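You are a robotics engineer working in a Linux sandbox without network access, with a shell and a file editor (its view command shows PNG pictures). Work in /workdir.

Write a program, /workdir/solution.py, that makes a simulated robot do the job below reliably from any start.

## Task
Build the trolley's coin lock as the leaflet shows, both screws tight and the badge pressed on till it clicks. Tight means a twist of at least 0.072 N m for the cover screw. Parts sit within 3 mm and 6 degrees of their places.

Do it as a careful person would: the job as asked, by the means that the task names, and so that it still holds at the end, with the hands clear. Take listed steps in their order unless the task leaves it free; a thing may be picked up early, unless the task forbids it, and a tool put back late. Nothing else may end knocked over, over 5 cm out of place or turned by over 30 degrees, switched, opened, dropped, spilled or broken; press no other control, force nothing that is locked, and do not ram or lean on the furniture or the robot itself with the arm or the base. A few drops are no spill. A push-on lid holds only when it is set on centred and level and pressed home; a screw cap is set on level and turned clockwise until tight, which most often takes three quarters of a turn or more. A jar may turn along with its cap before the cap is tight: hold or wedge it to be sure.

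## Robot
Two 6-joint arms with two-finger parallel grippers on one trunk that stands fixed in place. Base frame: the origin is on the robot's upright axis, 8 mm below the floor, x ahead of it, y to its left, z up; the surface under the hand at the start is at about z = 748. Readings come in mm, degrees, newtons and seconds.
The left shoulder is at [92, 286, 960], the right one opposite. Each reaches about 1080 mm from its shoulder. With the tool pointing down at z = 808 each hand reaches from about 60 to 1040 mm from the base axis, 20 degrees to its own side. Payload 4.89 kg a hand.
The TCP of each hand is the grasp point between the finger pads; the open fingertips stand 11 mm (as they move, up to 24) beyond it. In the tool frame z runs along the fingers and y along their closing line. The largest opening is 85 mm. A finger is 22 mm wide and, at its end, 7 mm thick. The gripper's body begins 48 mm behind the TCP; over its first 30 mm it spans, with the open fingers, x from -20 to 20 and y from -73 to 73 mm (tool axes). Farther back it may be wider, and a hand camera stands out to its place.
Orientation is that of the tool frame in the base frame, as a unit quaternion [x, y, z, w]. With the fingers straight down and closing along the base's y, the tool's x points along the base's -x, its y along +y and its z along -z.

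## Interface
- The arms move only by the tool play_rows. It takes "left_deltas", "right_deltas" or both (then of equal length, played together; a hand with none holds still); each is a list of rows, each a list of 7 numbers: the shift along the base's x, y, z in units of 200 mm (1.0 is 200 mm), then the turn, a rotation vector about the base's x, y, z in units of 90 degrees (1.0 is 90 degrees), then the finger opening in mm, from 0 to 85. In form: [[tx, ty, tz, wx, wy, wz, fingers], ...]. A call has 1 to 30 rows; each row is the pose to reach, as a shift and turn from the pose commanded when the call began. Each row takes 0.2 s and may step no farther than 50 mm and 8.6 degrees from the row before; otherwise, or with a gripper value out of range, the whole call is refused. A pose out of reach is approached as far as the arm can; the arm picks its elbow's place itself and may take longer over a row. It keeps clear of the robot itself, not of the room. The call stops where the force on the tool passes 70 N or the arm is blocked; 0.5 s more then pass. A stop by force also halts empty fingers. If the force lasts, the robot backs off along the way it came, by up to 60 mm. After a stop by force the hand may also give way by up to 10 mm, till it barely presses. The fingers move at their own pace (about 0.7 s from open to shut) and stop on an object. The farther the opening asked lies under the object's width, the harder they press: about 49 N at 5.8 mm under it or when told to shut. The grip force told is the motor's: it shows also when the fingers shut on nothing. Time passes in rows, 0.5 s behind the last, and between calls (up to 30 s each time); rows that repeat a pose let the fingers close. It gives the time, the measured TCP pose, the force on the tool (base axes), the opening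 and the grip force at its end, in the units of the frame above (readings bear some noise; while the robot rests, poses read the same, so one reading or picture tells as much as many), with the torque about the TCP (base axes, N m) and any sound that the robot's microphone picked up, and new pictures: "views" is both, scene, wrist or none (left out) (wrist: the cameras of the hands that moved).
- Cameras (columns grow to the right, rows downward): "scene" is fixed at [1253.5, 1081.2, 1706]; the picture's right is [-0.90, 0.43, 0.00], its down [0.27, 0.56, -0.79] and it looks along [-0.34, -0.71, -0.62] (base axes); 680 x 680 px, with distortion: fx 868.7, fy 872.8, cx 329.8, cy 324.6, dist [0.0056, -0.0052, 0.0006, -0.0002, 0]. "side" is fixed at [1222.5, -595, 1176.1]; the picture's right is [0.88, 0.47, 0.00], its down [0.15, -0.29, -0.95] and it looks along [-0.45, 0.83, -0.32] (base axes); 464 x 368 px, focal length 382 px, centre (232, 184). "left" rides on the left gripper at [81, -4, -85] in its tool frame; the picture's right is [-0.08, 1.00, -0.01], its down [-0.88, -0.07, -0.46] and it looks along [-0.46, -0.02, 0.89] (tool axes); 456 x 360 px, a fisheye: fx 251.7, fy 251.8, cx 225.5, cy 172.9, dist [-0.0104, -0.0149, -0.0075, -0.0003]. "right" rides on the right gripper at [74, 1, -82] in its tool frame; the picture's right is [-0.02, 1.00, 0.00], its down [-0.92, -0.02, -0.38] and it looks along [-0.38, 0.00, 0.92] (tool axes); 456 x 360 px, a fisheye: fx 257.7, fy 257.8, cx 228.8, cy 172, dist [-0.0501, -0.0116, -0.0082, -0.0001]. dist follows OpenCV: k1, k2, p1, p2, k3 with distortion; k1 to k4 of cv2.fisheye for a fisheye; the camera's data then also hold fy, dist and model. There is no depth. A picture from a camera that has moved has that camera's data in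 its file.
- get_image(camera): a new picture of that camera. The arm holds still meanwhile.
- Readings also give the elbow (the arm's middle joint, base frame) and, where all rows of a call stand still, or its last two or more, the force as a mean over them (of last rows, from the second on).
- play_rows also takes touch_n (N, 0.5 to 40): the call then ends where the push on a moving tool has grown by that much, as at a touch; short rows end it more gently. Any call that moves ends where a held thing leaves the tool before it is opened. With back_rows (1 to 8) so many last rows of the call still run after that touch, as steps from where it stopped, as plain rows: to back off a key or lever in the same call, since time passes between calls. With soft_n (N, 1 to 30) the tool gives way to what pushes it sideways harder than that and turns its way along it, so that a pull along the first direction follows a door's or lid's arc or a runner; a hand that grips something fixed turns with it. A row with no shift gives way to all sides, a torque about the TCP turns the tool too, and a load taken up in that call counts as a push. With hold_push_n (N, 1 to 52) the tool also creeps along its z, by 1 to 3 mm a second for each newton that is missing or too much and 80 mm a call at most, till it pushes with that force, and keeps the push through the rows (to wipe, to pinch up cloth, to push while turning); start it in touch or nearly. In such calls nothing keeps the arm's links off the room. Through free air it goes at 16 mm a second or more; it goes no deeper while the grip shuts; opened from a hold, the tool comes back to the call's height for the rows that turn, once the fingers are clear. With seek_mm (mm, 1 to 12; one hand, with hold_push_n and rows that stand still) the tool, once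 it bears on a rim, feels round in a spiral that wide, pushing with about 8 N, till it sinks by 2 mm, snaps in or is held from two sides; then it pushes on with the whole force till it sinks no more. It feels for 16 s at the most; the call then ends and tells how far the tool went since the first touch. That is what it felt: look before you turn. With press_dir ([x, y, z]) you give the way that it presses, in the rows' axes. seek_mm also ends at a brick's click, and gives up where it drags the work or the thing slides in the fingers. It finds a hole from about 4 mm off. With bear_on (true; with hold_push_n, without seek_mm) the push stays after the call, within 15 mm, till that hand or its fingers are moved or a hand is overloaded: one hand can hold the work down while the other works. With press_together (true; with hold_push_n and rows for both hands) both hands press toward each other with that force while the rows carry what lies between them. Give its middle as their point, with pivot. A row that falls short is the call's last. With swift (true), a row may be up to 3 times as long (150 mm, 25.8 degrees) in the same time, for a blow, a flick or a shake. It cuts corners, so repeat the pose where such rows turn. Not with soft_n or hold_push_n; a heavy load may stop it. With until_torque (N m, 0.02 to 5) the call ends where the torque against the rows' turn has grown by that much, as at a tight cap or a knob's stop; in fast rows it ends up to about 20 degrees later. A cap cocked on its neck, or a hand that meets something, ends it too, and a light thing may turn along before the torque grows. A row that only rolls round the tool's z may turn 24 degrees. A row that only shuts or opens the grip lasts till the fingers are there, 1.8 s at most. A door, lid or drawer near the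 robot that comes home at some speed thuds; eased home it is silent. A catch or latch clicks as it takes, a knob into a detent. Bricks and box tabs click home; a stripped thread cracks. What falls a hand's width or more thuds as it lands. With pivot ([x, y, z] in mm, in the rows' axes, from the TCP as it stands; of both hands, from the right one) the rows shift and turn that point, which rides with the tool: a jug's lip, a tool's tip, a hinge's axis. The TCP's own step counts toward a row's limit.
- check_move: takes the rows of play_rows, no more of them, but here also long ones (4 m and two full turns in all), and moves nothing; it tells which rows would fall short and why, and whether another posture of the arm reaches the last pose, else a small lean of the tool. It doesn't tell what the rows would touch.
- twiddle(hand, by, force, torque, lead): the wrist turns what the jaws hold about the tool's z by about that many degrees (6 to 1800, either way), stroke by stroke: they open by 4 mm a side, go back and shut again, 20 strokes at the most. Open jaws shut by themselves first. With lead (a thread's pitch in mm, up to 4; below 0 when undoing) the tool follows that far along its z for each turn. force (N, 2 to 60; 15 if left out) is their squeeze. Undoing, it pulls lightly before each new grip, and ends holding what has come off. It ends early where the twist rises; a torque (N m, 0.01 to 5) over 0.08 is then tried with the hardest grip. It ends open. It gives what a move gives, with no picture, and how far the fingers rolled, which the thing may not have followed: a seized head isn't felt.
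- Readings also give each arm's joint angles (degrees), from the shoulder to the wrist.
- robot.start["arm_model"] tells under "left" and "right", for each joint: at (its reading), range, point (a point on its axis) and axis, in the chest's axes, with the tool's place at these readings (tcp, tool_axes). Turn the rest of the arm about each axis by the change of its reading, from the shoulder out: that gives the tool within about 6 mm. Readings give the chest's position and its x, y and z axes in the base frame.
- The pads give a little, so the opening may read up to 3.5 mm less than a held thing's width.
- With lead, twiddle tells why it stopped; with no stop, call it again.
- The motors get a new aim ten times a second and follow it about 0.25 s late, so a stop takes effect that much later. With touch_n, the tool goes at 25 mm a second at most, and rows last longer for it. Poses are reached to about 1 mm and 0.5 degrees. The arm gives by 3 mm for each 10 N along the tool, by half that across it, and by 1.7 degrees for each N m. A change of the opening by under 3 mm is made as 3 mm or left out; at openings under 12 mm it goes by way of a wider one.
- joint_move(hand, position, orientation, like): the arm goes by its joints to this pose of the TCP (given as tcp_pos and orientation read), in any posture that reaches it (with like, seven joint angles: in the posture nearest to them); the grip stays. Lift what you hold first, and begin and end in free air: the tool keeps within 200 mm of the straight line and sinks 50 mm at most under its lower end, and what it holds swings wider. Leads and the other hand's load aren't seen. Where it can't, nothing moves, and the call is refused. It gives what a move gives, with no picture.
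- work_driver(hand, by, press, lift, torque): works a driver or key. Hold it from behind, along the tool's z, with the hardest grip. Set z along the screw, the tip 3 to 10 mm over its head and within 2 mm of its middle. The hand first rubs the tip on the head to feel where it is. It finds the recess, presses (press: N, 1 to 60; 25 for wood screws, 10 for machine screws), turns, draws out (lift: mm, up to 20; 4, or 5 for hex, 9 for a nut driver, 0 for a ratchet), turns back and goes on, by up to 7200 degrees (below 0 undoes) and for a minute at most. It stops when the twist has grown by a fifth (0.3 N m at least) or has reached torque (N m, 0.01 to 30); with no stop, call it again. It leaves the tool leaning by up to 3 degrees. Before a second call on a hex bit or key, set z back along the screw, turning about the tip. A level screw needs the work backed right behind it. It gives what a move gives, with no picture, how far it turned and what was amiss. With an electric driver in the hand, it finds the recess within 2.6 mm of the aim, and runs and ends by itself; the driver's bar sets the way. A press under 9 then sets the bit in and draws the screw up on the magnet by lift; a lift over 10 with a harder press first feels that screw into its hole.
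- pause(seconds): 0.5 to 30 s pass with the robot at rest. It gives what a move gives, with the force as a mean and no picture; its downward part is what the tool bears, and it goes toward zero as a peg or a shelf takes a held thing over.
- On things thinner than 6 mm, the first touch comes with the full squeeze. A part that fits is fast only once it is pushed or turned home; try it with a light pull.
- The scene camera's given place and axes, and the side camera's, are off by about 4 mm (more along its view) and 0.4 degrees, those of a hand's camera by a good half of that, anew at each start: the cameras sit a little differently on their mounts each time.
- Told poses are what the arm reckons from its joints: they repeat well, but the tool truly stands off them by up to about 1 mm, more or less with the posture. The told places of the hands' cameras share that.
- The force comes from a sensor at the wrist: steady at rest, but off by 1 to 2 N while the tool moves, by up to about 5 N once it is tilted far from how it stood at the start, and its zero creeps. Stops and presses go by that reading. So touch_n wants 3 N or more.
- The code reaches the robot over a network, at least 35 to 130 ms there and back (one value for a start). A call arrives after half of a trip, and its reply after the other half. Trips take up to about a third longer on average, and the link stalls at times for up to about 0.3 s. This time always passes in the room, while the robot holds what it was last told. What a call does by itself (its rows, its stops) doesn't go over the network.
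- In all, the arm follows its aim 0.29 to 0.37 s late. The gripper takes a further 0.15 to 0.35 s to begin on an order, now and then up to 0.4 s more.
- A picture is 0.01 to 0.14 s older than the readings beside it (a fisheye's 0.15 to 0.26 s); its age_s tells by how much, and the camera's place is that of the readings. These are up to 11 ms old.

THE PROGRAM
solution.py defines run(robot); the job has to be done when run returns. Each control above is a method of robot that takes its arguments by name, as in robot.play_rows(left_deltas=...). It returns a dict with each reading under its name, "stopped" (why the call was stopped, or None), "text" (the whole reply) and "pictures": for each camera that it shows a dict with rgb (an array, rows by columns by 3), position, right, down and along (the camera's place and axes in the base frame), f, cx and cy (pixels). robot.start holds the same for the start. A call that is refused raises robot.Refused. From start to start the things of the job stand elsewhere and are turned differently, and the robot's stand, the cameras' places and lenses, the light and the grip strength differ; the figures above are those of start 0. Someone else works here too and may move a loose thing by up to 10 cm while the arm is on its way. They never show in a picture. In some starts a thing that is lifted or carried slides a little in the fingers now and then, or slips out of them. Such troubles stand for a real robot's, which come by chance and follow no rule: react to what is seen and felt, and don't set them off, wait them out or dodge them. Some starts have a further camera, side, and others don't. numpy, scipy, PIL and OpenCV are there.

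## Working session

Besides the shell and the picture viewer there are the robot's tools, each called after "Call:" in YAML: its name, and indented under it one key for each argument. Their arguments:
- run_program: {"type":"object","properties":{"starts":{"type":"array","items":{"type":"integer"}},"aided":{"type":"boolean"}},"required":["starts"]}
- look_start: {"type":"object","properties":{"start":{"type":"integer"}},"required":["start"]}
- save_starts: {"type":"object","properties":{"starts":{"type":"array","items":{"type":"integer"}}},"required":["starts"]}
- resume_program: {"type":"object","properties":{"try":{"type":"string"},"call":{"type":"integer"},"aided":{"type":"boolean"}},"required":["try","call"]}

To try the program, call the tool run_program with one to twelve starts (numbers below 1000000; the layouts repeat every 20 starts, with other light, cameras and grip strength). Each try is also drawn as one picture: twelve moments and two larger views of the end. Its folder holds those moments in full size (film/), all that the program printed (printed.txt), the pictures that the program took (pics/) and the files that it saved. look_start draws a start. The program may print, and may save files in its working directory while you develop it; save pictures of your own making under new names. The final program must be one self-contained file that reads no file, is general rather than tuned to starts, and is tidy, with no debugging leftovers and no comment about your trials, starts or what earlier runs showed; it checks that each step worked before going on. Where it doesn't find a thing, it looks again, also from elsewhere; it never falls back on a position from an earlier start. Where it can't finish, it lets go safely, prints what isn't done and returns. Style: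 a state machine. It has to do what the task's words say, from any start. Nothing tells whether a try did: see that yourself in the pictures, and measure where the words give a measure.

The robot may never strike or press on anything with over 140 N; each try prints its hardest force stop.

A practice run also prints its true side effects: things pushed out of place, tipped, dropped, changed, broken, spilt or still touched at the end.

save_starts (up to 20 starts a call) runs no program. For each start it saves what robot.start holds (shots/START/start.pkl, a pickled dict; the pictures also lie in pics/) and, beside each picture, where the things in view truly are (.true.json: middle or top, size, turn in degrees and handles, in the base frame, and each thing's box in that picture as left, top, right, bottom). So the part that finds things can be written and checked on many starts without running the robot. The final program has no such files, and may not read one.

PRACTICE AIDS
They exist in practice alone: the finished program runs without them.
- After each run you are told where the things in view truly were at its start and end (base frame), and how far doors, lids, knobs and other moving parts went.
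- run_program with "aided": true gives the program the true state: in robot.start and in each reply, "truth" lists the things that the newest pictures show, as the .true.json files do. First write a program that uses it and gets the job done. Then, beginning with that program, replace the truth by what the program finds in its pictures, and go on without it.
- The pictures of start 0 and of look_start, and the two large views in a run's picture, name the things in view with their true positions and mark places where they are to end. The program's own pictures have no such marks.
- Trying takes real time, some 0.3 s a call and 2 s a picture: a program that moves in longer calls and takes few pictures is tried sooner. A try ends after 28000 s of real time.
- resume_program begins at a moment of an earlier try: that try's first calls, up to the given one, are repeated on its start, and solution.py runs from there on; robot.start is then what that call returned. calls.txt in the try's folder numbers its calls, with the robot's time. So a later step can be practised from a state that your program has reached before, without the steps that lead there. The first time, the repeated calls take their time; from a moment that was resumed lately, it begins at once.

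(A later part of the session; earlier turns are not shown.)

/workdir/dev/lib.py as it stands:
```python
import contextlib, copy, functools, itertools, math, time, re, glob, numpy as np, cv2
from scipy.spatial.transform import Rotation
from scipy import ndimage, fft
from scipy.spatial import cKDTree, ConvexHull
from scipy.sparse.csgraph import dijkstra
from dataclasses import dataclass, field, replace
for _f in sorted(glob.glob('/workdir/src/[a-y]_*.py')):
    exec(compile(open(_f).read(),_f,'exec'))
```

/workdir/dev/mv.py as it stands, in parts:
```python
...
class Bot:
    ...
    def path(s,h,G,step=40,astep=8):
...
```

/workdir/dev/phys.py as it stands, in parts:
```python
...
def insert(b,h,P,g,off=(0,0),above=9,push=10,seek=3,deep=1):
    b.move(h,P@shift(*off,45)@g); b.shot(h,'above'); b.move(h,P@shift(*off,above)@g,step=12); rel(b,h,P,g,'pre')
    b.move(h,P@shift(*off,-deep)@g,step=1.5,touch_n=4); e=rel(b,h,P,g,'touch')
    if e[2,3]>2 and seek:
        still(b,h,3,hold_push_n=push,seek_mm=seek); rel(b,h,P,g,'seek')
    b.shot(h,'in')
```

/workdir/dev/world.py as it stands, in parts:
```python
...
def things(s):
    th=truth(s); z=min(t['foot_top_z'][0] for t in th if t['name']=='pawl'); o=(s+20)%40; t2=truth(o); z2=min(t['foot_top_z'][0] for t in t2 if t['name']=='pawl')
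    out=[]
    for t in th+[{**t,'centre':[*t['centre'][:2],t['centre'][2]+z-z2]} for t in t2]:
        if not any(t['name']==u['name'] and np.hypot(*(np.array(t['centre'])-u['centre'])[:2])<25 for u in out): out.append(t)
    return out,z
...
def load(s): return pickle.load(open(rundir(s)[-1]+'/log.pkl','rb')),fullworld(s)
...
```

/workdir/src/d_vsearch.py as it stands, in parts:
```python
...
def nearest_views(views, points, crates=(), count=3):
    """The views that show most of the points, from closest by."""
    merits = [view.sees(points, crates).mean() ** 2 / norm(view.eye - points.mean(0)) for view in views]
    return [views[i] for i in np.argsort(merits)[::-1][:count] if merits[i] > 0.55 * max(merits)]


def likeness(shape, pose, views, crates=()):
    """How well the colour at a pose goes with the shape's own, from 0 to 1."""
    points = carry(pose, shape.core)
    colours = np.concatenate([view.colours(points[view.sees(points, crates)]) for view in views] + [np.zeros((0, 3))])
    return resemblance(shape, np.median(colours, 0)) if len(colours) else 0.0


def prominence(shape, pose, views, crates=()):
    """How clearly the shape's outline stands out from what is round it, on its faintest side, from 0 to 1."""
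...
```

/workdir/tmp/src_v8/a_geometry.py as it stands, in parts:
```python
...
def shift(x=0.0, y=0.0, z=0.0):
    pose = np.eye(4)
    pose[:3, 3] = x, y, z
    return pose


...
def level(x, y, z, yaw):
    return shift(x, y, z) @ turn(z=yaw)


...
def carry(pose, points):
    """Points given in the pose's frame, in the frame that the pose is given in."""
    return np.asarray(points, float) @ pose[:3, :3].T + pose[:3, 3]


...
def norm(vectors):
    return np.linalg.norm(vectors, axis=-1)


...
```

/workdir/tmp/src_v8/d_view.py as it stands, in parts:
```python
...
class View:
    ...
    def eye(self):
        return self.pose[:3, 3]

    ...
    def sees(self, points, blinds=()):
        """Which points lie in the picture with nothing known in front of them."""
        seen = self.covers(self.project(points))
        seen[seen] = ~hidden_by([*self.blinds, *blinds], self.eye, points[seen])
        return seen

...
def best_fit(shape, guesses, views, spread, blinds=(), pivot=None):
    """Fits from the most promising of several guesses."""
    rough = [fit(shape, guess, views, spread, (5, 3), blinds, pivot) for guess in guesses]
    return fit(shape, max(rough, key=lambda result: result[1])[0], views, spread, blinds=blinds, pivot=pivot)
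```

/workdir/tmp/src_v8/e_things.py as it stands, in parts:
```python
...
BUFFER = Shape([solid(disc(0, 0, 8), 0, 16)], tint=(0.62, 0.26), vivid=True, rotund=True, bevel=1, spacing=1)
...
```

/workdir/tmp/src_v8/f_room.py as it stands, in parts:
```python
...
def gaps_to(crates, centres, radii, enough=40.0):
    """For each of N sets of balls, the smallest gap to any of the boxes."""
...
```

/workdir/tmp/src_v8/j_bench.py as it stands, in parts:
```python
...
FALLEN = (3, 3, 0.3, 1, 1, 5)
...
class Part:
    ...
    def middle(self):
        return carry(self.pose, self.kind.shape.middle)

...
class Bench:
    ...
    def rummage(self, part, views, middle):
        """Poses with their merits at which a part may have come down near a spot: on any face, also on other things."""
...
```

```bash
cd /workdir && cat src/d_view.py src/e_things.py
```

```text
# ---------------------------------------------------------------------------
# Pictures, and fitting a shape's edges to them
# ---------------------------------------------------------------------------

COLOUR_WHEEL = np.array([[1, 0], [-0.5, 0.866], [-0.5, -0.866]])
SLOPE_GAIN = 32


class View:
    """One picture with its camera. blinds are the crates that may stand before the lens."""

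    def __init__(self, picture, correction=np.eye(4), blinds=()):
        self.rgb = np.asarray(picture["rgb"], np.uint8)
        self.told = shift(*picture["position"])
        left, _, right = np.linalg.svd(np.array([picture[axis] for axis in ("right", "down", "along")], float).T)
        self.told[:3, :3] = left @ right
        self.pose = self.told @ correction
        self.focal = np.array([picture["f"], picture.get("fy", picture["f"])], float)
        self.centre = np.array([picture["cx"], picture["cy"]], float)
        self.fisheye = picture.get("model") == "fisheye"
        self.dist = np.r_[picture.get("dist", []), np.zeros(5)][:5]
        self.blinds = list(blinds)
        smooth = cv2.GaussianBlur(self.rgb.astype(np.float32), (0, 0), 0.5)
        self.slopes = [np.int16(cv2.Scharr(smooth, -1, *order)) for order in ((1, 0), (0, 1))]

    @property
    def eye(self):
        return self.pose[:3, 3]

    def within(self, frame):
        """The same picture, with its camera given in another frame."""
        other = copy.copy(self)
        other.pose, other.blinds = inverse(frame) @ self.pose, [(into @ frame, half) for into, half in self.blinds]
        return other

    def project(self, points, pose=None):
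        local = carry(inverse(self.pose if pose is None else pose), points)
        k = self.dist
        if self.fisheye:
            radius = np.maximum(np.hypot(local[..., 0], local[..., 1]), 1e-9)
            angle = np.minimum(np.arctan2(radius, local[..., 2]), 1.3)
            square = angle * angle
            bent = angle * (1 + square * (k[0] + square * (k[1] + square * (k[2] + square * k[3]))))
            return local[..., :2] * (bent / radius)[..., None] * self.focal + self.centre
        depth = np.maximum(local[..., 2], 1e-6)
        x, y = np.clip(local[..., 0] / depth, -1.2, 1.2), np.clip(local[..., 1] / depth, -1.2, 1.2)
        square = x * x + y * y
        gain = 1 + square * (k[0] + square * (k[1] + square * k[4]))
        bent = [x * gain + 2 * k[2] * x * y + k[3] * (square + 2 * x * x),
                y * gain + 2 * k[3] * x * y + k[2] * (square + 2 * y * y)]
        return np.stack(bent, -1) * self.focal + self.centre

    def covers(self, pixels, margin=3):
        """Which pixels lie in the picture and, for a fisheye, in its lit circle."""
        size = np.array(self.rgb.shape[1::-1])
        inside = ((pixels > margin) & (pixels < size - 1 - margin)).all(-1)
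        return inside & (norm(pixels - self.centre) < 0.51 * size[0] - margin) if self.fisheye else inside

    def sees(self, points, blinds=()):
        """Which points lie in the picture with nothing known in front of them."""
        seen = self.covers(self.project(points))
        seen[seen] = ~hidden_by([*self.blinds, *blinds], self.eye, points[seen])
        return seen

    def colours(self, points):
        return sample(self.rgb, self.project(points)).astype(np.float32)


def hidden_by(crates, eyes, points):
    """Which lines of sight pass through a crate."""
    hidden = np.zeros(np.broadcast(eyes, points).shape[:-1], bool)
    for into, half in crates:
        eye = carry(into, eyes)
        rays = carry(into, points) - eye + 1e-9
        near, far = (-half - eye) / rays, (half - eye) / rays
        hidden |= np.maximum(np.minimum(near, far).max(-1), 0) < np.minimum(np.maximum(near, far).min(-1), 1)
    return hidden


def sample(image, pixels, way=cv2.INTER_LINEAR):
    flat = np.asarray(pixels, np.float32).reshape(-1, 2)
    rows = np.concatenate([flat, np.zeros((512 - len(flat) % 512, 2), np.float32)]).reshape(-1, 512, 2)
    values = cv2.remap(image, rows, None, way, borderMode=cv2.BORDER_REPLICATE)
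    return values.reshape(-1, *image.shape[2:])[:len(flat)].reshape(*np.shape(pixels)[:-1], *image.shape[2:])


def tones(colours):
    """Colours as their tint, a point on the colour wheel, and the logarithm of their brightness."""
    brightness = colours.max(-1, keepdims=True) + 5.0
    return np.concatenate([colours @ COLOUR_WHEEL / brightness, np.log(brightness)], -1)


def resemblance(shape, colours):
    """How well colours go with a shape's own, also where a gleam or a blur pales it, from 0 to 1."""
    tints = tones(colours)[..., :2]
    depth = np.clip(tints @ shape.tint / (shape.tint @ shape.tint), 0.65, 1.2)
    return 1 / (1 + (norm(tints - depth[..., None] * shape.tint) / 0.23) ** 6)


class EdgeMatch:
    """Where a picture shows an edge next to each visible edge point of a shape."""

    def __init__(self, view, shape, pose, reach, blinds=()):
        eye = carry(inverse(pose), view.eye)
        index = shape.seen_from(eye)
        self.index = index[view.sees(carry(pose, shape.points[index]), blinds)]
        self.view, self.points = view, shape.as_seen(self.index, eye)
        pixels = view.project(carry(pose, self.points))
        along = view.project(carry(pose, self.points + 0.1 * shape.tangents[self.index])) - pixels
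        scale = view.focal[0] / norm(carry(pose, shape.middle) - view.eye)
        length = np.minimum(norm(along) / (0.1 * scale), 1.0)
        along = unit(along)
        self.normals = np.stack([-along[:, 1], along[:, 0]], 1)

        steps = np.arange(-reach - 0.5, reach + 0.6, 0.5)
        line = pixels[:, None] + steps[:, None] * self.normals[:, None]
        patch = line[None] + np.array([-1.0, 0.0, 1.0])[:, None, None, None] * along[:, None]
        channels = np.insert(2 * COLOUR_WHEEL, 2, 1 / 6, 1) if shape.rotund else np.eye(3)
        dx, dy = (sample(slope, patch, cv2.INTER_CUBIC).mean(0) @ channels / SLOPE_GAIN for slope in view.slopes)
        across = norm(dx * self.normals[:, None, :1] + dy * self.normals[:, None, 1:])
        lengthwise = norm(dx * along[:, None, :1] + dy * along[:, None, 1:])
        inner = across[:, 1:-1]
        peaks = (inner >= across[:, :-2]) & (inner > across[:, 2:]) & (inner > 1.5 * lengthwise[:, 1:-1])
        if shape.vivid:
            peaks = peaks * self._backed(shape, pose, line[:, 1:-1])
        appeal = peaks * inner / (inner + 12) * np.exp(-0.5 * (steps[1:-1] / (0.8 * reach)) ** 2)
        rows, best = np.arange(len(pixels)), appeal.argmax(1)
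        before, top, after = (across[rows, best + k] for k in range(3))
        offset = steps[best + 1] + 0.25 * (before - after) / np.minimum(before - 2 * top + after, -1e-6)
        self.found = pixels + np.clip(offset, -reach - 1, reach + 1)[:, None] * self.normals
        self.strength = peaks[rows, best] * top**4 / (top**4 + 4.0**4)
        self.share = length * np.where(self._crowded(pixels, along), 0.25, 1.0)

    def _backed(self, shape, pose, line):
        """How far the shape's own colour shows on the inner side of each place at which an edge is sought."""
        outward = shape.outward[self.index]
        outer, inner = (self.view.project(carry(pose, self.points + side * outward)) for side in (1, -1))
        inward = np.sign(((inner - outer) * self.normals).sum(1, keepdims=True)) * self.normals
        colours = sample(self.view.rgb, line + 2 * inward[:, None])
        return np.maximum(shape.printed[self.index, None], resemblance(shape, colours))

    def _crowded(self, pixels, along):
        """Points whose edge blurs into a neighbouring parallel one."""
        crowded = np.zeros(len(pixels), bool)
        a, b = cKDTree(pixels).query_pairs(3.2, output_type="ndarray").T
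        apart = np.abs(((pixels[a] - pixels[b]) * self.normals[a]).sum(1))
        close = (np.abs((along[a] * along[b]).sum(1)) > 0.98) & (apart > 0.5) & (apart < 2.6)
        crowded[a[close]] = crowded[b[close]] = True
        return crowded

    def errors(self, pose, camera=None):
        return ((self.view.project(carry(pose, self.points), camera) - self.found) * self.normals).sum(1)


def settle(errors_at, values, spread, weights, scale):
    """Robust least squares on pixel errors, with the values held near zero by their spread."""
    errors = errors_at(values)
    slopes = np.stack([(errors_at(values + step) - errors) / 0.01 for step in 0.01 * np.eye(len(values))], 1)
    stiffness, change = 1 / np.square(spread), np.zeros(len(values))
    for _ in range(5):
        trust = weights / (1 + ((errors + slopes @ change) / scale) ** 2) ** 2
        change = -np.linalg.solve((slopes.T * trust) @ slopes + np.diag(stiffness),
                                  slopes.T @ (trust * errors) + stiffness * values)
    return values + change


def nudged(pose, values, centre=(0, 0, 0)):
    """The pose shifted along, and turned about, the base's axes through a point of its own."""
    about = shift(*carry(pose, centre))
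    return shift(*values[:3]) @ about @ turn(*values[3:6]) @ inverse(about) @ pose


def support_of(matches, errors):
    """The share of the expected edges that the pictures show where they should be."""
    share = np.concatenate([match.share for match in matches])
    strength = np.concatenate([match.strength for match in matches])
    return float((share * strength * np.exp(-0.5 * (errors / 0.8) ** 2)).sum() / (share.sum() + 2))


def fit(shape, guess, views, spread, reaches=(4, 3, 2, 1.5), blinds=(), pivot=None):
    """Moves a guessed pose onto the edges in the views. Returns the pose and its support (0 to 1).

    spread tells how freely it shifts along the base's axes and turns about them, through its pivot or middle.
    """
    values, pose_at = np.zeros(6), functools.partial(nudged, guess, centre=shape.middle if pivot is None else pivot)

    def errors_at(trial):
        pose = pose_at(trial)
        return np.concatenate([match.errors(pose) for match in matches])

    for reach in reaches:
        matches = [EdgeMatch(view, shape, pose_at(values), reach, blinds) for view in views]
        weights = np.concatenate([match.share * match.strength for match in matches])
        values = settle(errors_at, values, np.asarray(spread, float), weights, 0.7 * reach)
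    return pose_at(values), support_of(matches, errors_at(values))


def best_fit(shape, guesses, views, spread, blinds=(), pivot=None):
    """Fits from the most promising of several guesses."""
    rough = [fit(shape, guess, views, spread, (5, 3), blinds, pivot) for guess in guesses]
    return fit(shape, max(rough, key=lambda result: result[1])[0], views, spread, blinds=blinds, pivot=pivot)
# ---------------------------------------------------------------------------
# The things of the job. A part's frame is the one it has in the lock:
# x toward the drawer, z up, with the origin on its underside.
# ---------------------------------------------------------------------------

SIDES = (1, -1)
FLOOR_HEIGHT = 60.0
POCKET_DEPTH = 5.0


def rounded_square(half, radius):
    angles = np.radians([90 * k + a for k in range(4) for a in np.linspace(1, 89, 5)])
    ring = np.stack([np.cos(angles), np.sin(angles)], 1)
    return np.sign(ring) * (half - radius) + radius * ring


HOUSING = Shape(
    [solid(oblong(0, 0, 124.8, 66.8), -12.8, 0)]
    + [solid(box(x0, x1, side * y, side * 33.4), 0, 3.5)
       for side in SIDES for x0, x1, y in ((-62.4, 62.4, 29.4), (-62.4, -58.4, 7), (58.4, 62.4, 17))]
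    + [solid(disc(-2, side * 12.5, 4), 0, 14) for side in SIDES]
    + [hollow(oblong(17, side * 20, 5.1, 5.1), -9, 0) for side in SIDES]
    + [hollow(oblong(*pocket), -POCKET_DEPTH, 0) for pocket in (
        (-44, 0, 12.8, 16.8), (-12, 0, 36.8, 10.8), (33, 0, 36.8, 18.8),
        (-24, 21.2, 8.6, 8.6), (-24, -21.2, 8.6, 8.6))])
HANDLE = [((-14, -82, -44), (14, 82, -16)), ((-22, -24, -48), (22, 24, -12)),
          *[((-x, side * 81, -60), (x, side * 114, z)) for side in SIDES for x, z in ((20, -11), (42, -55))]]
ANCHOR = Shape([solid(oblong(0, 0, 12, 16), 0, 15), solid(box(-19.7, -5, -3.8, 3.8), 5.5, 9.5),
                solid(disc(-24, 0, 13), 7.2, 7.8), hollow(disc(-24, 0, 6.5), 7.2, 7.8)],
               tint=(-0.17, 0.41), vivid=True, bevel=0.35, spacing=1)
SLIDE = Shape([solid(oblong(0, 0, 36, 10), 0, 15)], [(oblong(x, 0, 2, 7.7), 15) for x in (-8, 8)], bevel=1.2, spacing=1)
BUFFER = Shape([solid(disc(0, 0, 8), 0, 16)], tint=(0.62, 0.26), vivid=True, rotund=True, bevel=1, spacing=1)
PAWL = Shape([solid(disc(0, 0, 12), 0, 10.4), solid([[0, -3.7], [0, 3.7], [-27, 3], [-30, 0], [-27, -3]], 0, 10.4),
              hollow(disc(0, 0, 4.6), 0, 10.4)], tint=(0.47, 0.45), vivid=True, bevel=0.3, spacing=1)
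PLATE = Shape([solid(box(-30, -5.7, -15.4, 15.4), 0, 1.4), solid(oblong(0, 0, 11.4, 35.4), 0, 1.4),
               solid(box(-26, -2, -1, 1), 1.4, 9.5)] + [hollow(disc(0, side * 12.5, 5.6), 0, 1.4) for side in SIDES],
              spacing=1)
DRAWER = Shape([solid(oblong(0, 0, 36, 18), 0, 5), solid(box(-19.5, 41.1, -13.9, 13.9), 5, 14.6),
                hollow(disc(26.1, 0, 24.5, 36), 12.5, 14.6)], tint=(0.61, 0.04), vivid=True)
COVER = Shape([solid(oblong(0, 0, 116, 58), 0, 24), hollow(oblong(0, 0, 110.8, 52.8), 0, 21.5),
               solid(oblong(-26, 0, 31.2, 41.3), 24, 27), hollow(oblong(-26, 0, 24.7, 34.6), 24, 27),
               hollow(box(50, 58, -15.7, 15.7), 0, 10.4), hollow(box(-58, -50, -5, 5), 0, 5)]
              + [solid(disc(17, side * 20, 9), 0, 22) for side in SIDES]
              + [hollow(disc(17, side * 20, 5.9), 0, 24) for side in SIDES], tint=(-0.38, -0.33), vivid=True)
SCREW = Shape([solid(disc(0, 0, 4.9), 1.5, 30), solid(disc(0, 0, 9), 30, 33)], bevel=0.7, spacing=1)
ARROW = np.array([[-8, -1.4], [0.4, -1.4], [0.4, -4.7], [8.6, 0], [0.4, 4.7], [0.4, 1.4], [-8, 1.4]]) + [0, 8.3]
BADGE = Shape([solid(oblong(0, 0, 24, 34), 0, 11)], [(disc(0, -5.8, 15.4), 11), (disc(0, -5.8, 11.5), 11), (ARROW, 11)],
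              tint=(0.41, 0.48), vivid=True, bevel=0.7, spacing=1)
STRIP = Shape([solid(box(-15, 15, -20, 63), 0, 17), solid(box(-15, 15, 63, 155), 0, 7.8)]
              + [hollow(oblong(0, y, size, size), 3, 17) for y, size in ((0, 5.5), (45, 5.5), (90, 9.4), (135, 9.4))])
CROSS = np.concatenate([np.array([[5.2, -1.3], [5.2, 1.3], [1.3, 1.3]]) @ turn(z=-90 * k)[:2, :2] for k in range(4)])
DRIVER = Shape([solid(rounded_square(20.4, 5), 116, 217.5), solid(disc(0, 0, 5), 4, 116)], [(CROSS, 220.7)],
               tint=(0.68, 0.03))
PAD = Shape([solid(np.r_[rounded_square(10.85, 4)[:10] - [0, 10.85], [[-10.85, -37], [10.85, -37]]], -3.25, 3.25)])
CARTON_TOPS = [Shape([solid(oblong(0, 0, length, width), -1, 0)], [(oblong(0, 0, length, 48), 0)], spacing=5, cell=2)
               for length in (188, 200, 212) for width in (143, 156)]
LEAFLET_SLOPE = turn(y=60)


def leaflet_shape(width):
    return Shape([solid(box(-0.707 * width, 0, -width / 2, width / 2), -1, 0)], spacing=6, cell=2)
```

```bash
cd /workdir && cat src/m_job.py; cat dev/seeks.py; sed -n 1,60p dev/tracer.py
```

```text
# ---------------------------------------------------------------------------
# The job, as a state machine: each state does one thing and returns the next
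# ---------------------------------------------------------------------------

MOST_TROUBLES = 10
MOST_PLANS = 30
HARDEST_PUSH = 52
PATCHES = [*[((x, 0, 0), 20) for x in (-40, 40)], *[((x, 0, -FLOOR_HEIGHT), 30) for x in (-45, 45)],
           *[((x, y, -FLOOR_HEIGHT), 60) for x in (-10, 140, 270) for y in range(-400, 401, 200) if x > 0 or y]]


class Hopeless(Exception):
    """The job can't be finished."""


def unmoved(before, part):
    """Whether a part is still about at the pose for which a way was planned."""
    change = part.pose @ inverse(before)
    return norm(carry(change, part.middle) - part.middle) < 4 and abs(yaw_of(change)) < 6 and tilt_of(change) < 30


def followed(way, before, part):
    """The way, moved along with its part from the pose that it was planned for."""
    start, now = carry(before, way.hold.point), carry(part.pose, way.hold.point)
    return replace(way, start=level(*now, yaw_of(part.pose @ inverse(before))) @ shift(*-start) @ way.start)


class Job:
    """slack are the seats of the screws still to tighten.

    leads are the spots at which a search has already turned up the part of the present step,
    and jolted tells that something may have knocked against the seated parts.
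    """

    def __init__(self, robot):
        self.hands, self.mishaps = Hands(robot), (Trouble, Hopeless, ValueError, robot.Refused)
        self.slack = [seat for kind, seat in STEPS if kind is COVER_SCREW]
        self.clicked, self.jolted, self.leads = False, False, []
        self.part = self.way = self.goal = None
        self.plans = self.shifts = self.surprises = self.tries = self.troubles = 0

    @property
    def bench(self):
        return self.hands.bench

    @property
    def steps(self):
        """The steps whose seats are still empty."""
        parts = self.bench.parts if self.bench else []
        return [(kind, seat) for kind, seat in STEPS if not any(np.array_equal(part.seat, seat) for part in parts)]

    def run(self):
        state = self.survey
        while state:
            try:
                state = state()
            except self.mishaps as trouble:
                print(f"Trouble: {trouble}")
                self.troubles, self.jolted = self.troubles + 1, True
                if isinstance(trouble, Slipped):
                    self.hands.lose_load()
                state = self.give_up if isinstance(trouble, Hopeless) or self.troubles > MOST_TROUBLES else self.go_on

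    def survey(self):
        self.hands.survey(self.troubles)
        return self.next_step

    def next_step(self):
        self.part, self.leads = None, []
        self.plans = self.shifts = self.surprises = self.troubles = 0
        for arm in self.hands.arms:
            arm.linkage.shunned.clear()
        return self.go_on

    def go_on(self):
        """Takes the present step up from where it stands."""
        load = self.hands.load
        if self.bench is None:
            return self.survey
        if load is self.bench.driver:
            return self.drive if self.slack else self.stow_driver
        if load:
            return self.seat if self.way.seats else self.set_down
        if self.slack and len(self.bench.seated(COVER_SCREW)) == len(SIDES):
            return self.fetch_driver
        if self.steps:
            return self.plan
        return self.finish if self.clicked else self.press_badge

    def plan(self):
        """Picks the part for this step and a way to bring it on toward its seat."""
        (kind, seat), bench = self.steps[0], self.bench
        self.plans += 1
        if self.plans > MOST_PLANS:
            raise Hopeless(f"the {kind.name} couldn't be brought to its place")
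        arms, goal = self.hands.arms, bench.housing @ seat
        self.part = self.part or min(bench.loose(kind), key=lambda part: Planner(arms, bench, part).effort(goal))
        if not self.part.known:
            return self.seek_part
        if self.jolted and bench.is_down(self.part) and not bench.cover:
            return self.recheck
        bench.keep_above_table(self.part)
        self.way = Planner(arms, bench, self.part).best_way(goal, self.shifts)
        if self.way is None:
            self.part.known = False
            raise Trouble(f"there is no way to take the {kind.name}")
        return self.approach

    def sighting(self, spot, radius, distance):
        """The likeliest pose of the lost part near a spot, and its merit, which is less where it was sought in vain."""
        found, views = [(None, 0)], self.hands.look_around(spot, radius, distance)
        for pose, merit in self.bench.rummage(self.part, views, spot) if views else []:
            doubts = sum(norm(lead - carry(pose, self.part.kind.shape.middle)) < 12 for lead in self.leads)
            found.append((pose, merit - 0.05 * doubts))
        return max(found, key=lambda entry: entry[1])

    def seek_part(self):
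        """Looks for a lost part where it last was and then ever farther off, and closely at whatever may be it."""
        part, bench, found = self.part, self.bench, []
        patches = [(np.r_[part.middle[:2], bench.table], 60)]
        patches += [(carry(bench.housing, spot), radius) for spot, radius in PATCHES]
        for count, (spot, radius) in enumerate(sorted(patches, key=lambda patch: norm((patch[0] - part.middle)[:2]))):
            pose, merit = self.sighting(spot, radius, 215)
            if merit > FAINT:
                found.append(self.sighting(carry(pose, part.kind.shape.middle), min(radius, 35), 160))
            if any(merit > max(CONVINCING, 0.6 - 0.05 * count) for _, merit in found):
                break
        part.pose, part.known = best_of(found, part.kind.name), True
        self.leads.append(part.middle)
        self.goal = self.steps[0][1]
        return self.inspect if in_place(part.kind.shape, part.pose, bench.housing @ self.goal) else self.plan

    def recheck(self):
        """Looks whether the parts in the open housing still sit; the step of one that doesn't is done anew."""
        hands, bench, steps = self.hands, self.bench, len(self.steps)
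        views = [hands.look_at(carry(bench.housing, spot), 160) for spot in ((5, -20, 5), (-30, 20, 5))]
        bench.measure_housing(views)
        for part in bench.parts:
            if part.seat is not None and max(bench.shown(part, view) for view in views) > 0.6:
                if not bench.sits(part, part.pose, views):
                    part.seat = None
        self.jolted = False
        return self.plan if len(self.steps) == steps else self.next_step

    def approach(self):
        """Looks at the part from above and from the hover, from where it is then taken."""
        hands, bench, part, way = self.hands, self.bench, self.part, self.way
        planned = part.pose
        hands.use(way.arm)
        if part.kind is LOCK_COVER and way.seats:
            # Once it is in the hand, the cover hides most of the housing.
            bench.measure_housing([hands.look_at(bench.housing[:3, 3], 160, like=way.goal @ way.grasp)])
        first = hands.look_at(part.middle, like=way.start @ way.grasp)
        bench.review(first)
        if not (part.known and unmoved(planned, part)):
            return self.reconsider
        if way.drags:
            hands.drag(part, followed(way, planned, part))
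            return self.look_again
        second = hands.hover_over(followed(way, planned, part))
        if not (bench.confirm(part, [second]) and bench.confirm(part, [first, second]) and unmoved(planned, part)):
            return self.reconsider
        self.tries = 0
        hands.take(part, followed(way, planned, part))
        return self.go_on

    def reconsider(self):
        """A part that is time and again not where it was thought may lie on another face, so it is sought anew."""
        self.surprises += 1
        self.part.known &= self.surprises % 3 > 0
        return self.plan

    def set_down(self):
        hands = self.hands
        if strains(hands.arm, self.way.goal @ self.way.grasp, self.way.opening, self.bench.obstacles())[0] == np.inf:
            return self.set_aside
        hands.bring(self.way.goal)
        grasp = inverse(hands.in_hand) if hands.can_hold_at(self.way.goal) else hands.way.grasp
        hands.lower(self.way.goal @ grasp, 14)
        hands.release()
        self.part.pose = self.bench.on_table(self.part, self.part.levelled)
        return self.look_again

    def look_again(self):
        """Sees where a shifted part has come to rest."""
        self.shifts += 1
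        self.bench.confirm(self.part, [self.hands.look_at(self.part.middle)], CERTAIN)
        return self.plan

    def seat(self):
        hands, bench, kind = self.hands, self.bench, self.part.kind
        in_housing = inverse(bench.housing) @ self.way.goal
        view = hands.bring(self.way.goal)
        bench.measure_housing([view], crates_for(kind.shape, view.tool @ hands.in_hand, 1))
        seat = self.steps[0][1]
        self.goal = seat @ turn(z=15 * round(yaw_of(in_housing) / 15))
        short = 4 * round((in_housing - seat)[2, 3] / 4) if kind is COVER_SCREW else 0
        goal, hands.arm.sounds = shift(z=short) @ bench.housing @ self.goal, ""
        self.tries += 1
        if self.tries > 2 + kind.threaded or not hands.can_hold_at(goal):
            return self.set_aside
        if kind.threaded:
            hands.thread(goal, kind.entry - short, self.tries - 1)
        else:
            hands.nest(goal)
        hands.release()
        return self.inspect

    def set_aside(self):
        """Finds a spot of the table for a part that has to be gripped anew."""
        ways = Planner(self.hands.arms, self.bench, self.part).set_downs(self.hands.way)
        if not ways:
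            raise Hopeless(f"the {self.part.kind.name} can't be put down")
        self.way = ways[0]
        return self.set_down

    def inspect(self):
        """Checks that the part sits in its place; if it doesn't, it is taken again."""
        hands, bench, part = self.hands, self.bench, self.part
        part.pose = bench.housing @ self.goal
        views = [hands.arm.look(), hands.look_at(part.middle, 160)]
        bench.measure_housing(views)
        if not bench.sits(part, bench.housing @ self.goal, views):
            raise Trouble(f"the {part.kind.name} doesn't sit in its place")
        part.seat = self.steps[0][1]
        if part.kind is LOCK_COVER:
            bench.measure_housing(views)
        return self.next_step

    def fetch_driver(self):
        hands, bench = self.hands, self.bench
        driver, planned = bench.driver, bench.driver.pose
        if not driver.known:
            raise Hopeless("the screwdriver is lost")
        heads = [carry(bench.housing @ seat, SCREW_HEAD) for seat in self.slack]
        way = next(iter(driver_pickings(hands.arms, driver.levelled, heads, bench.obstacles(driver))), None)
        if way is None:
            raise Hopeless("there is no way to bring the screwdriver to the screws")
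        hands.use(way.arm)
        first = hands.look_at(carry(driver.pose, way.hold.point), 230 + 20 * self.troubles, like=way.start @ way.grasp)
        views = [first, hands.hover_over(way, DRIVER_LIFT)]
        if not bench.confirm(driver, views):
            driver.known = True
            driver.pose = find_driver(Sweep(views, planned[:2, 3], 200, 2), bench.table)
            raise Trouble("the screwdriver has been moved")
        hands.take(driver, followed(way, planned, driver))
        hands.measure_load(hands.arm.look())
        bench.socket = upright(hands.taken_at @ hands.in_hand, (0, 0, SCREWDRIVER.entry))
        return self.next_step

    def drive(self):
        """Runs a screw in till the driver's clutch clicks."""
        hands, bench, arm = self.hands, self.bench, self.hands.arm
        head = carry(bench.housing @ self.slack[0], SCREW_HEAD)
        goal = driver_over(arm, hands.way.grasp, head, bench.obstacles())[1]
        view = hands.bring(goal, DRIVER_HOVER)
        bench.measure_housing([view], crates_for(DRIVER, view.tool @ hands.in_hand, 1))
        aside = arm.aim[:3, :2] @ around(2.5, 4)[self.troubles]
        tool = shift(*carry(bench.housing @ self.slack[0], SCREW_HEAD) - head + aside) @ goal @ inverse(hands.in_hand)
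        arm.move(shift(z=12) @ tool, step=6)
        if arm.feel(shift(z=6) @ tool):
            arm.move(shift(z=5) @ arm.aim)
        arm.sounds = ""
        stopped = arm.call("work_driver", hand=arm.hand, by=7200, press=10, lift=4, torque=0.3)
        arm.aim = arm.tool
        depth = tool[2, 3] - arm.tool[2, 3]
        hands.rise()
        if "click" not in arm.sounds or not 1 < depth < 11:
            raise Trouble(f"the screw didn't come tight ({stopped})")
        self.slack.pop(0)
        return self.next_step

    def stow_driver(self):
        hands = self.hands
        hands.bring(self.bench.socket, DRIVER_LIFT)
        hands.thread(self.bench.socket, SCREWDRIVER.entry, self.troubles)
        hands.release()
        return self.next_step

    def press_badge(self):
        """Presses on the badge with the shut fingers, ever harder, till it clicks."""
        hands, arm, badge = self.hands, self.hands.arm, self.bench.seated(COIN_BADGE)[0]
        hands.rise()
        arm.grip(0)
        top = carry(self.bench.housing @ badge.seat, [0, 0, BADGE.high[2] + fingertip(0)])
        tool = level(*top, arm.linkage.stance(arm.aim)[3]) @ DOWN
        hands.go(shift(z=HOVER) @ tool)
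        hands.hover = arm.aim[2, 3]
        arm.move(shift(z=8) @ tool, step=12)
        arm.feel(shift(z=-5) @ tool)
        for force in (20, 35, HARDEST_PUSH, HARDEST_PUSH, 55, 58, 61):
            if force <= HARDEST_PUSH:
                arm.rest(10, hold_push_n=force, soft_n=2)
            else:
                arm.play([shift(z=-np.clip(0.35 * (force - arm.reading("force")[2]), 0, 2)) @ arm.aim] * 3)
                arm.aim = arm.tool
            self.clicked = "snap" in arm.sounds or "click" in arm.sounds
            if self.clicked:
                break
        arm.ease()
        if not self.clicked:
            raise Trouble("the badge didn't click")
        return self.finish

    def give_up(self):
        """Puts back what is held, and says what is left to do."""
        hands = self.hands
        if hands.load:
            with contextlib.suppress(*self.mishaps):
                hands.bring(hands.taken_at @ hands.in_hand, DRIVER_LIFT if hands.load is self.bench.driver else HOVER)
            with contextlib.suppress(*self.mishaps):
                hands.let_down()
        undone = [f"seat the {kind.name}" for kind, _ in self.steps] + ["tighten a cover screw"] * len(self.slack)
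        print("Not done:", ", ".join(undone + ["press the badge on"]))
        return self.finish

    def finish(self):
        """Takes the hand clear of the work."""
        if self.bench:
            with contextlib.suppress(*self.mishaps):
                self.hands.park()


def run(robot):
    Job(robot).run()
"seek episodes of traced runs: (name, job, part, list of view triples, truth)"
import sys; sys.path.insert(0,'/workdir/dev')
from world import *
import lib
def seeks(pats):
    for d in sorted(sum((glob.glob(f'/workdir/runs/{p}*') for p in pats),[])):
        tx=open(d+'/trace.txt').read(); ns=[int(n) for n in re.findall(r'@seek_part \w+ (\d+)',tx)]
        if not ns: continue
        L=pickle.load(open(d+'/log.pkl','rb')); name=d.split('/')[-1]; done=set()
        for n in ns:
            j=jobstate(name,n); B=j.bench; p=j.part
            if p is None: continue
            if not hasattr(B,'cartons'): B.cartons=[]
            C={a.hand:a.correction for a in j.hands.arms}; i=next((i for i,l in enumerate(L) if l['call']>n),None); V=[]
            while i is not None and len(V)<12 and i<len(L) and L[i]['tag'].startswith('seek_part'):
                v=viewof(L[i],C[L[i]['cam']]); v.idx=i; v.key=L[i]['cam']; v.truth=L[i]['read'].get('truth',[]); V.append(v); i+=1
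            c=[t for v in V for t in v.truth if t['name']==p.kind.name and not any(q is not p and q.kind is p.kind and norm(q.middle-t['centre'])<6 for q in B.parts)]
            key=(len(j.steps),tuple(np.round(np.array(c[0]['centre'])/6)) if c else None)
            if key in done or not V: continue
            done.add(key); p.known=False; yield f'{name[:3]}_{name[9:]}@{n}',j,p,V,(c[0] if c else None)
"""runs the production job with logging: trace.txt (detail), log.pkl (pictures), fits.pkl"""
import lib,pickle,os,time,traceback,builtins
from lib import *
np.set_printoptions(suppress=True,precision=1,linewidth=200)
F=None; LOG=[]; FITS=[]; N=[0]; LAST={}; T0=time.time()
def tr(*a): print(*a,file=F,flush=True)
def vb(show,*a): tr(('' if show else '.')+a[0],*a[1:])
def f1(v): return '('+','.join(f'{x:.1f}'.replace('-0.0','0').replace('0.0','0') if abs(x)<.05 else f'{x:.1f}' for x in v)+')'
def d6(e): return f1(e[:3,3])+(f1(rotation_of(e)) if norm(rotation_of(e))>1 else '')
SKIP=r'(time_s|left_|right_|chest|taken|hardest press|stops so far|(left|right) joints allow|stopped in row.*as much as was asked|mean force|.*sank and bears again)'
JOB=None; WAT={}
def watch():
    h=JOB and JOB.hands
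    if not h or not h.load or 'truth' not in LAST: WAT.clear(); return
    T=shift(*LAST[h.arm.hand+'_tcp_pos']); T[:3,:3]=Rotation.from_quat(LAST[h.arm.hand+'_orientation']).as_matrix(); k=h.load.kind
    c=[t for t in LAST['truth'] if t['name'] in(k.name,'electric cross '+k.name)]
    if not c: return
    t=min(c,key=lambda t:norm(t['centre']-T[:3,3])); p=carry(inverse(T),t['centre']); ti=t.get('tilt',0)
    if 'p' not in WAT: WAT.update(p=p,t=ti)
    elif norm(p-WAT['p'])>2.5: vb(3.5<norm(p-WAT['p'])<25,'  SLID',N[0],f1(p-WAT['p']),'tilt',WAT['t'],ti); WAT.update(p=p,t=ti)
class Rec:
    def __init__(s,r): s.r=r; s.start=r.start; s.Refused=r.Refused; LAST.update(r.start)
    def __getattr__(s,n):
        if n.startswith('__'): raise AttributeError(n)
        f=getattr(s.r,n)
        def g(**k):
            N[0]+=1; r=f(**k); LAST.update(r)
            for l in r['text'].split('\n'):
                if not re.match(SKIP,l): vb(not re.match('turned|stopped: the twist|the (left|right) tool went|heard: (click|snap)$',l),'    >',l.split('; the commanded')[0][:330])
            watch()
            if n=='get_image':
                p=r['pictures'][k['camera']]; LOG.append(dict(tag=LAST.get('tag'),call=N[0],cam=k['camera'],pic=p,read={a:b for a,b in LAST.items() if a not in('pictures','arm_model','text')}))
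            return r
        return g
def wrapm(cls,name,fn):
    old=getattr(cls,name); setattr(cls,name,functools.wraps(old)(lambda s,*a,**k:fn(old,s,*a,**k)))
_fit=lib.fit; SUP=[]
def fit2(shape,guess,views,spread,reaches=(4,3,2,1.5),blinds=(),pivot=None):
    r=_fit(shape,guess,views,spread,reaches,blinds,pivot)
    if len(reaches)>2: SUP.append(r)
    return r
lib.fit=fit2
def name(sh): return next((k for k,v in vars(lib).items() if v is sh),None)
def rec(sh,T,views,what): FITS.extend(dict(view=v.idx,cam=v.pose,shape=name(sh),pose=T,what=what) for v in views)
def tru(kind,T,frame):
    m=carry(T,kind.shape.middle); c=[t for t in LAST.get('truth',[]) if t['name']==kind.name or t['name']=='electric cross '+kind.name]
    if kind is SCREWDRIVER: m=carry(T,[0,0,48.5]); c=[t for t in LAST.get('truth',[]) if t['name'].endswith('shaft')]
    if not c: return ''
    t=min(c,key=lambda t:norm(t['centre']-m)); return 'true'+f1((t['centre']-m)@frame[:3,:3])+f"y{wrap(t.get('yaw',0)-90-yaw_of(T),180):.0f}t{t.get('tilt')}"
def pl(old,s,poses,**k):
    r=old(s,poses,**k); e=inverse(s.aim)@s.tool
    if not k and (norm(e[:3,3])>1.4 or norm(rotation_of(e))>1): vb(norm(e[:3,3])>3 and LAST['tag'][:6]!='finish','  miss',N[0],d6(e),f1(s.reading('force')))
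    return r
wrapm(Arm,'play',pl)
def look(old,s): v=old(s); v.idx=len(LOG)-1; return v
wrapm(Arm,'look',look)
def mh(old,s,views,*a):
    H=s.housing; r=old(s,views,*a); vb(SUP[-1][1]<.5 or norm((H-s.housing)[:3,3])>1.6,f'  #{views[-1].idx} housing {SUP[-1][1]:.2f}',d6(inverse(H)@s.housing)); rec(HOUSING,s.housing,views,'housing'); return r
wrapm(Bench,'measure_housing',mh)
def cf(old,s,part,views,*a):
```

```bash
cd /workdir && cat > tmp/t.py <<'E'
import sys; sys.path.insert(0,'/workdir/dev')
from world import *
import lib
class U(pickle.Unpickler):
    def persistent_load(s,k): return getattr(lib,k)
B,V,p=U(open('tmp/e1010.pkl','rb')).load()
t=np.array([804,15,743.]); by={v.idx:v for v in V}
print(B.table,[ (q.kind.name,q.known,q.seat is not None,q.middle.round()) for q in B.parts])
print([v.idx for v in V])
for tri in ([140,143,145],[147,149,152],[154,156,159],[171,174,177]):
    vs=[by[i] for i in tri]
    spot=np.mean([v.eye+d*(B.table-v.eye[2])/d[2] for v in vs for d in [v.pose[:3,2]]],0)
    r=B.rummage(p,vs,spot)
    print(tri,spot.round(),[(carry(T,BUFFER.middle).round(),round(m,2)) for T,m in r[:3]])
    print('  sees',[v.sees(t[None],B.things())[0] for v in vs],[round(norm(v.eye-t)) for v in vs])
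    for rest in p.kind.rests:
        g=[level(*t[:2],0,y)@shift(*-carry(rest,BUFFER.middle)[:2])@shift(z=B.table)@rest for y in range(0,180,15)]
        T,s=best_fit(BUFFER,g,vs,FALLEN,B.things())
        nv=nearest_views(vs,carry(T,BUFFER.points),B.things())
        print('   ',carry(T,BUFFER.middle).round(1),'sup %.2f like %.2f prom %.2f'%(s,likeness(BUFFER,T,vs,B.things()),prominence(BUFFER,T,nv,B.things())),len(nv),'shown',[round(v.sees(carry(T,BUFFER.points),B.things()).mean(),2) for v in vs],'free',(gaps_to(B.things(),carry(T,BUFFER.core)[:,None],0)>0).mean())
E
python tmp/t.py; cat runs/053_start1010/printed.txt
```

```text
738.594060457257 [('cover screw', True, False, array([892.,  38., 759.])), ('cover screw', True, False, array([897.,  83., 759.])), ('pawl buffer', True, False, array([903., 128., 750.])), ('pawl buffer', False, False, array([908., 172., 750.])), ('lock cover', True, False, array([687., 156., 752.])), ('coin drawer', True, False, array([ 877., -228.,  746.])), ('coin badge', True, False, array([ 724., -423.,  744.])), ('guide plate', True, False, array([953., 274., 743.])), ('chain anchor', True, True, array([714., -51., 801.])), ('locking slide', True, True, array([758., -56., 801.])), ('pawl', True, False, array([ 784., -300.,  744.])), ('pawl', True, False, array([ 781., -238.,  744.]))]
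[10, 12, 15, 18, 20, 23, 27, 29, 32, 34, 37, 39, 42, 46, 49, 55, 59, 67, 73, 76, 81, 85, 93, 100, 104, 107, 116, 121, 123, 128, 131, 140, 143, 145, 147, 149, 152, 154, 156, 159, 162, 171, 174, 177, 185, 187, 190, 192, 195, 197, 199, 202, 205, 213, 215, 217, 219, 221, 224, 227, 229, 231, 233, 235, 237, 240, 242, 245, 253, 255, 257, 259, 262, 264, 266, 269, 271, 273, 275, 277, 280, 282, 284, 286, 288, 292, 300]
[140, 143, 145] [823.  51. 739.] [(array([804.,  13., 743.]), np.float64(0.51)), (array([805.,  11., 747.]), np.float64(0.49)), (array([703., -44., 806.]), np.float64(0.09))]
  sees [np.False_, np.False_, np.True_] [235, 179, 219]
    [803.9  14.1 746.7] sup 0.35 like 1.00 prom 0.66 1 shown [np.float64(0.1), np.float64(0.1), np.float64(0.66)] free 1.0
    [804.   12.9 742.5] sup 0.81 like 1.00 prom 1.00 1 shown [np.float64(0.02), np.float64(0.09), np.float64(0.66)] free 1.0
[147, 149, 152] [853.  24. 739.] [(array([804.,  12., 743.]), np.float64(0.62)), (array([804.,  12., 743.]), np.float64(0.52)), (array([805.,   9., 746.]), np.float64(0.26))]
  sees [np.True_, np.True_, np.True_] [173, 172, 167]
    [803.4  15.4 746.3] sup 0.26 like 1.00 prom 1.00 2 shown [np.float64(0.53), np.float64(1.0), np.float64(1.0)] free 1.0
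    [804.2  12.2 742.5] sup 0.68 like 1.00 prom 1.00 2 shown [np.float64(0.54), np.float64(0.97), np.float64(0.97)] free 1.0
[154, 156, 159] [826.  12. 739.] [(array([805.,  12., 743.]), np.float64(0.6)), (array([805.,  13., 742.]), np.float64(0.52)), (array([805.,  14., 739.]), np.float64(0.36))]
  sees [np.True_, np.False_, np.True_] [249, 242, 188]
    [802.9  14.2 746.4] sup 0.19 like 1.00 prom 0.77 2 shown [np.float64(1.0), np.float64(0.45), np.float64(1.0)] free 1.0
    [804.6  11.8 742.6] sup 0.66 like 1.00 prom 1.00 2 shown [np.float64(0.98), np.float64(0.53), np.float64(0.98)] free 1.0
[171, 174, 177] [811.  77. 739.] [(array([809.,  12., 742.]), np.float64(0.68)), (array([809.,  12., 739.]), np.float64(0.65)), (array([807.,  15., 746.]), np.float64(0.47))]
  sees [np.True_, np.True_, np.True_] [189, 189, 157]
    [807.5  14.8 746.5] sup 0.48 like 1.00 prom 0.88 3 shown [np.float64(1.0), np.float64(1.0), np.float64(1.0)] free 1.0
    [807.5  15.5 742.5] sup 0.52 like 1.00 prom 0.15 3 shown [np.float64(0.85), np.float64(0.85), np.float64(0.85)] free 1.0
Trouble: what the left hand held slipped out
Trouble: the pawl buffer wasn't found
Trouble: the pawl buffer wasn't found
Trouble: the pawl buffer wasn't found
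Trouble: the pawl buffer wasn't found
Trouble: the pawl buffer wasn't found
Trouble: the pawl buffer wasn't found
Trouble: the pawl buffer wasn't found
Trouble: the pawl buffer wasn't found
Trouble: the pawl buffer wasn't found
Trouble: the pawl buffer wasn't found
Not done: seat the pawl buffer, seat the pawl buffer, seat the pawl, seat the pawl, seat the guide plate, seat the coin drawer, seat the lock cover, seat the cover screw, seat the cover screw, seat the coin badge, tighten a cover screw, tighten a cover screw, press the badge on
```

```bash
cd /workdir && sed -n 128,215p runs/053_start1010/calls.txt | cut -c1-170; wc -l runs/053_start1010/calls.txt
```

```text
128 301.7 s get_image
129 311.3 s play_rows
130 311.4 s get_image
131 314.0 s play_rows
132 316.4 s play_rows
133 316.6 s get_image
134 318.8 s play_rows
135 320.1 s play_rows
136 322.1 s play_rows
137 328.1 s play_rows
138 330.7 s play_rows
139 332.0 s play_rows
140 334.6 s play_rows
141 334.7 s get_image
142 349.2 s play_rows
143 349.3 s get_image
144 351.2 s play_rows
145 353.4 s play_rows
146 353.5 s get_image
147 355.7 s play_rows
148 360.9 s play_rows
149 363.2 s play_rows
150 369.2 s play_rows
151 371.8 s play_rows
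152 374.1 s play_rows
153 374.2 s get_image
154 376.6 s play_rows
155 376.7 s get_image
156 379.3 s play_rows
157 380.6 s play_rows
158 380.8 s get_image
159 383.3 s play_rows
160 383.4 s get_image
161 389.6 s play_rows
162 389.8 s get_image
163 392.7 s play_rows
164 392.9 s get_image
165 395.4 s play_rows
166 395.6 s get_image
167 412.9 s play_rows
168 413.0 s get_image
169 414.9 s play_rows
170 417.2 s play_rows
171 417.3 s get_image
172 419.5 s play_rows
173 424.7 s play_rows
174 426.9 s play_rows
175 432.9 s play_rows
176 435.4 s play_rows
177 437.8 s play_rows
178 437.9 s get_image
179 440.3 s play_rows
180 440.4 s get_image
181 443.0 s play_rows
182 443.1 s get_image
183 445.6 s play_rows
184 445.8 s get_image
185 452.1 s play_rows
186 452.3 s get_image
187 454.8 s play_rows
188 456.2 s play_rows
189 456.3 s get_image
190 458.9 s play_rows
191 459.0 s get_image
192 466.0 s play_rows
193 466.1 s get_image
194 468.7 s play_rows
195 468.8 s get_image
196 471.3 s play_rows
197 471.4 s get_image
198 478.4 s play_rows
199 478.5 s get_image
200 481.0 s play_rows
201 481.1 s get_image
202 483.6 s play_rows
203 483.7 s get_image
204 500.9 s play_rows
205 501.1 s get_image
206 502.9 s play_rows
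207 505.1 s play_rows
208 505.3 s get_image
209 507.4 s play_rows
210 512.6 s play_rows
211 514.8 s play_rows
212 520.7 s play_rows
213 523.5 s play_rows
214 525.8 s play_rows
215 526.0 s get_image
1665 runs/053_start1010/calls.txt
```

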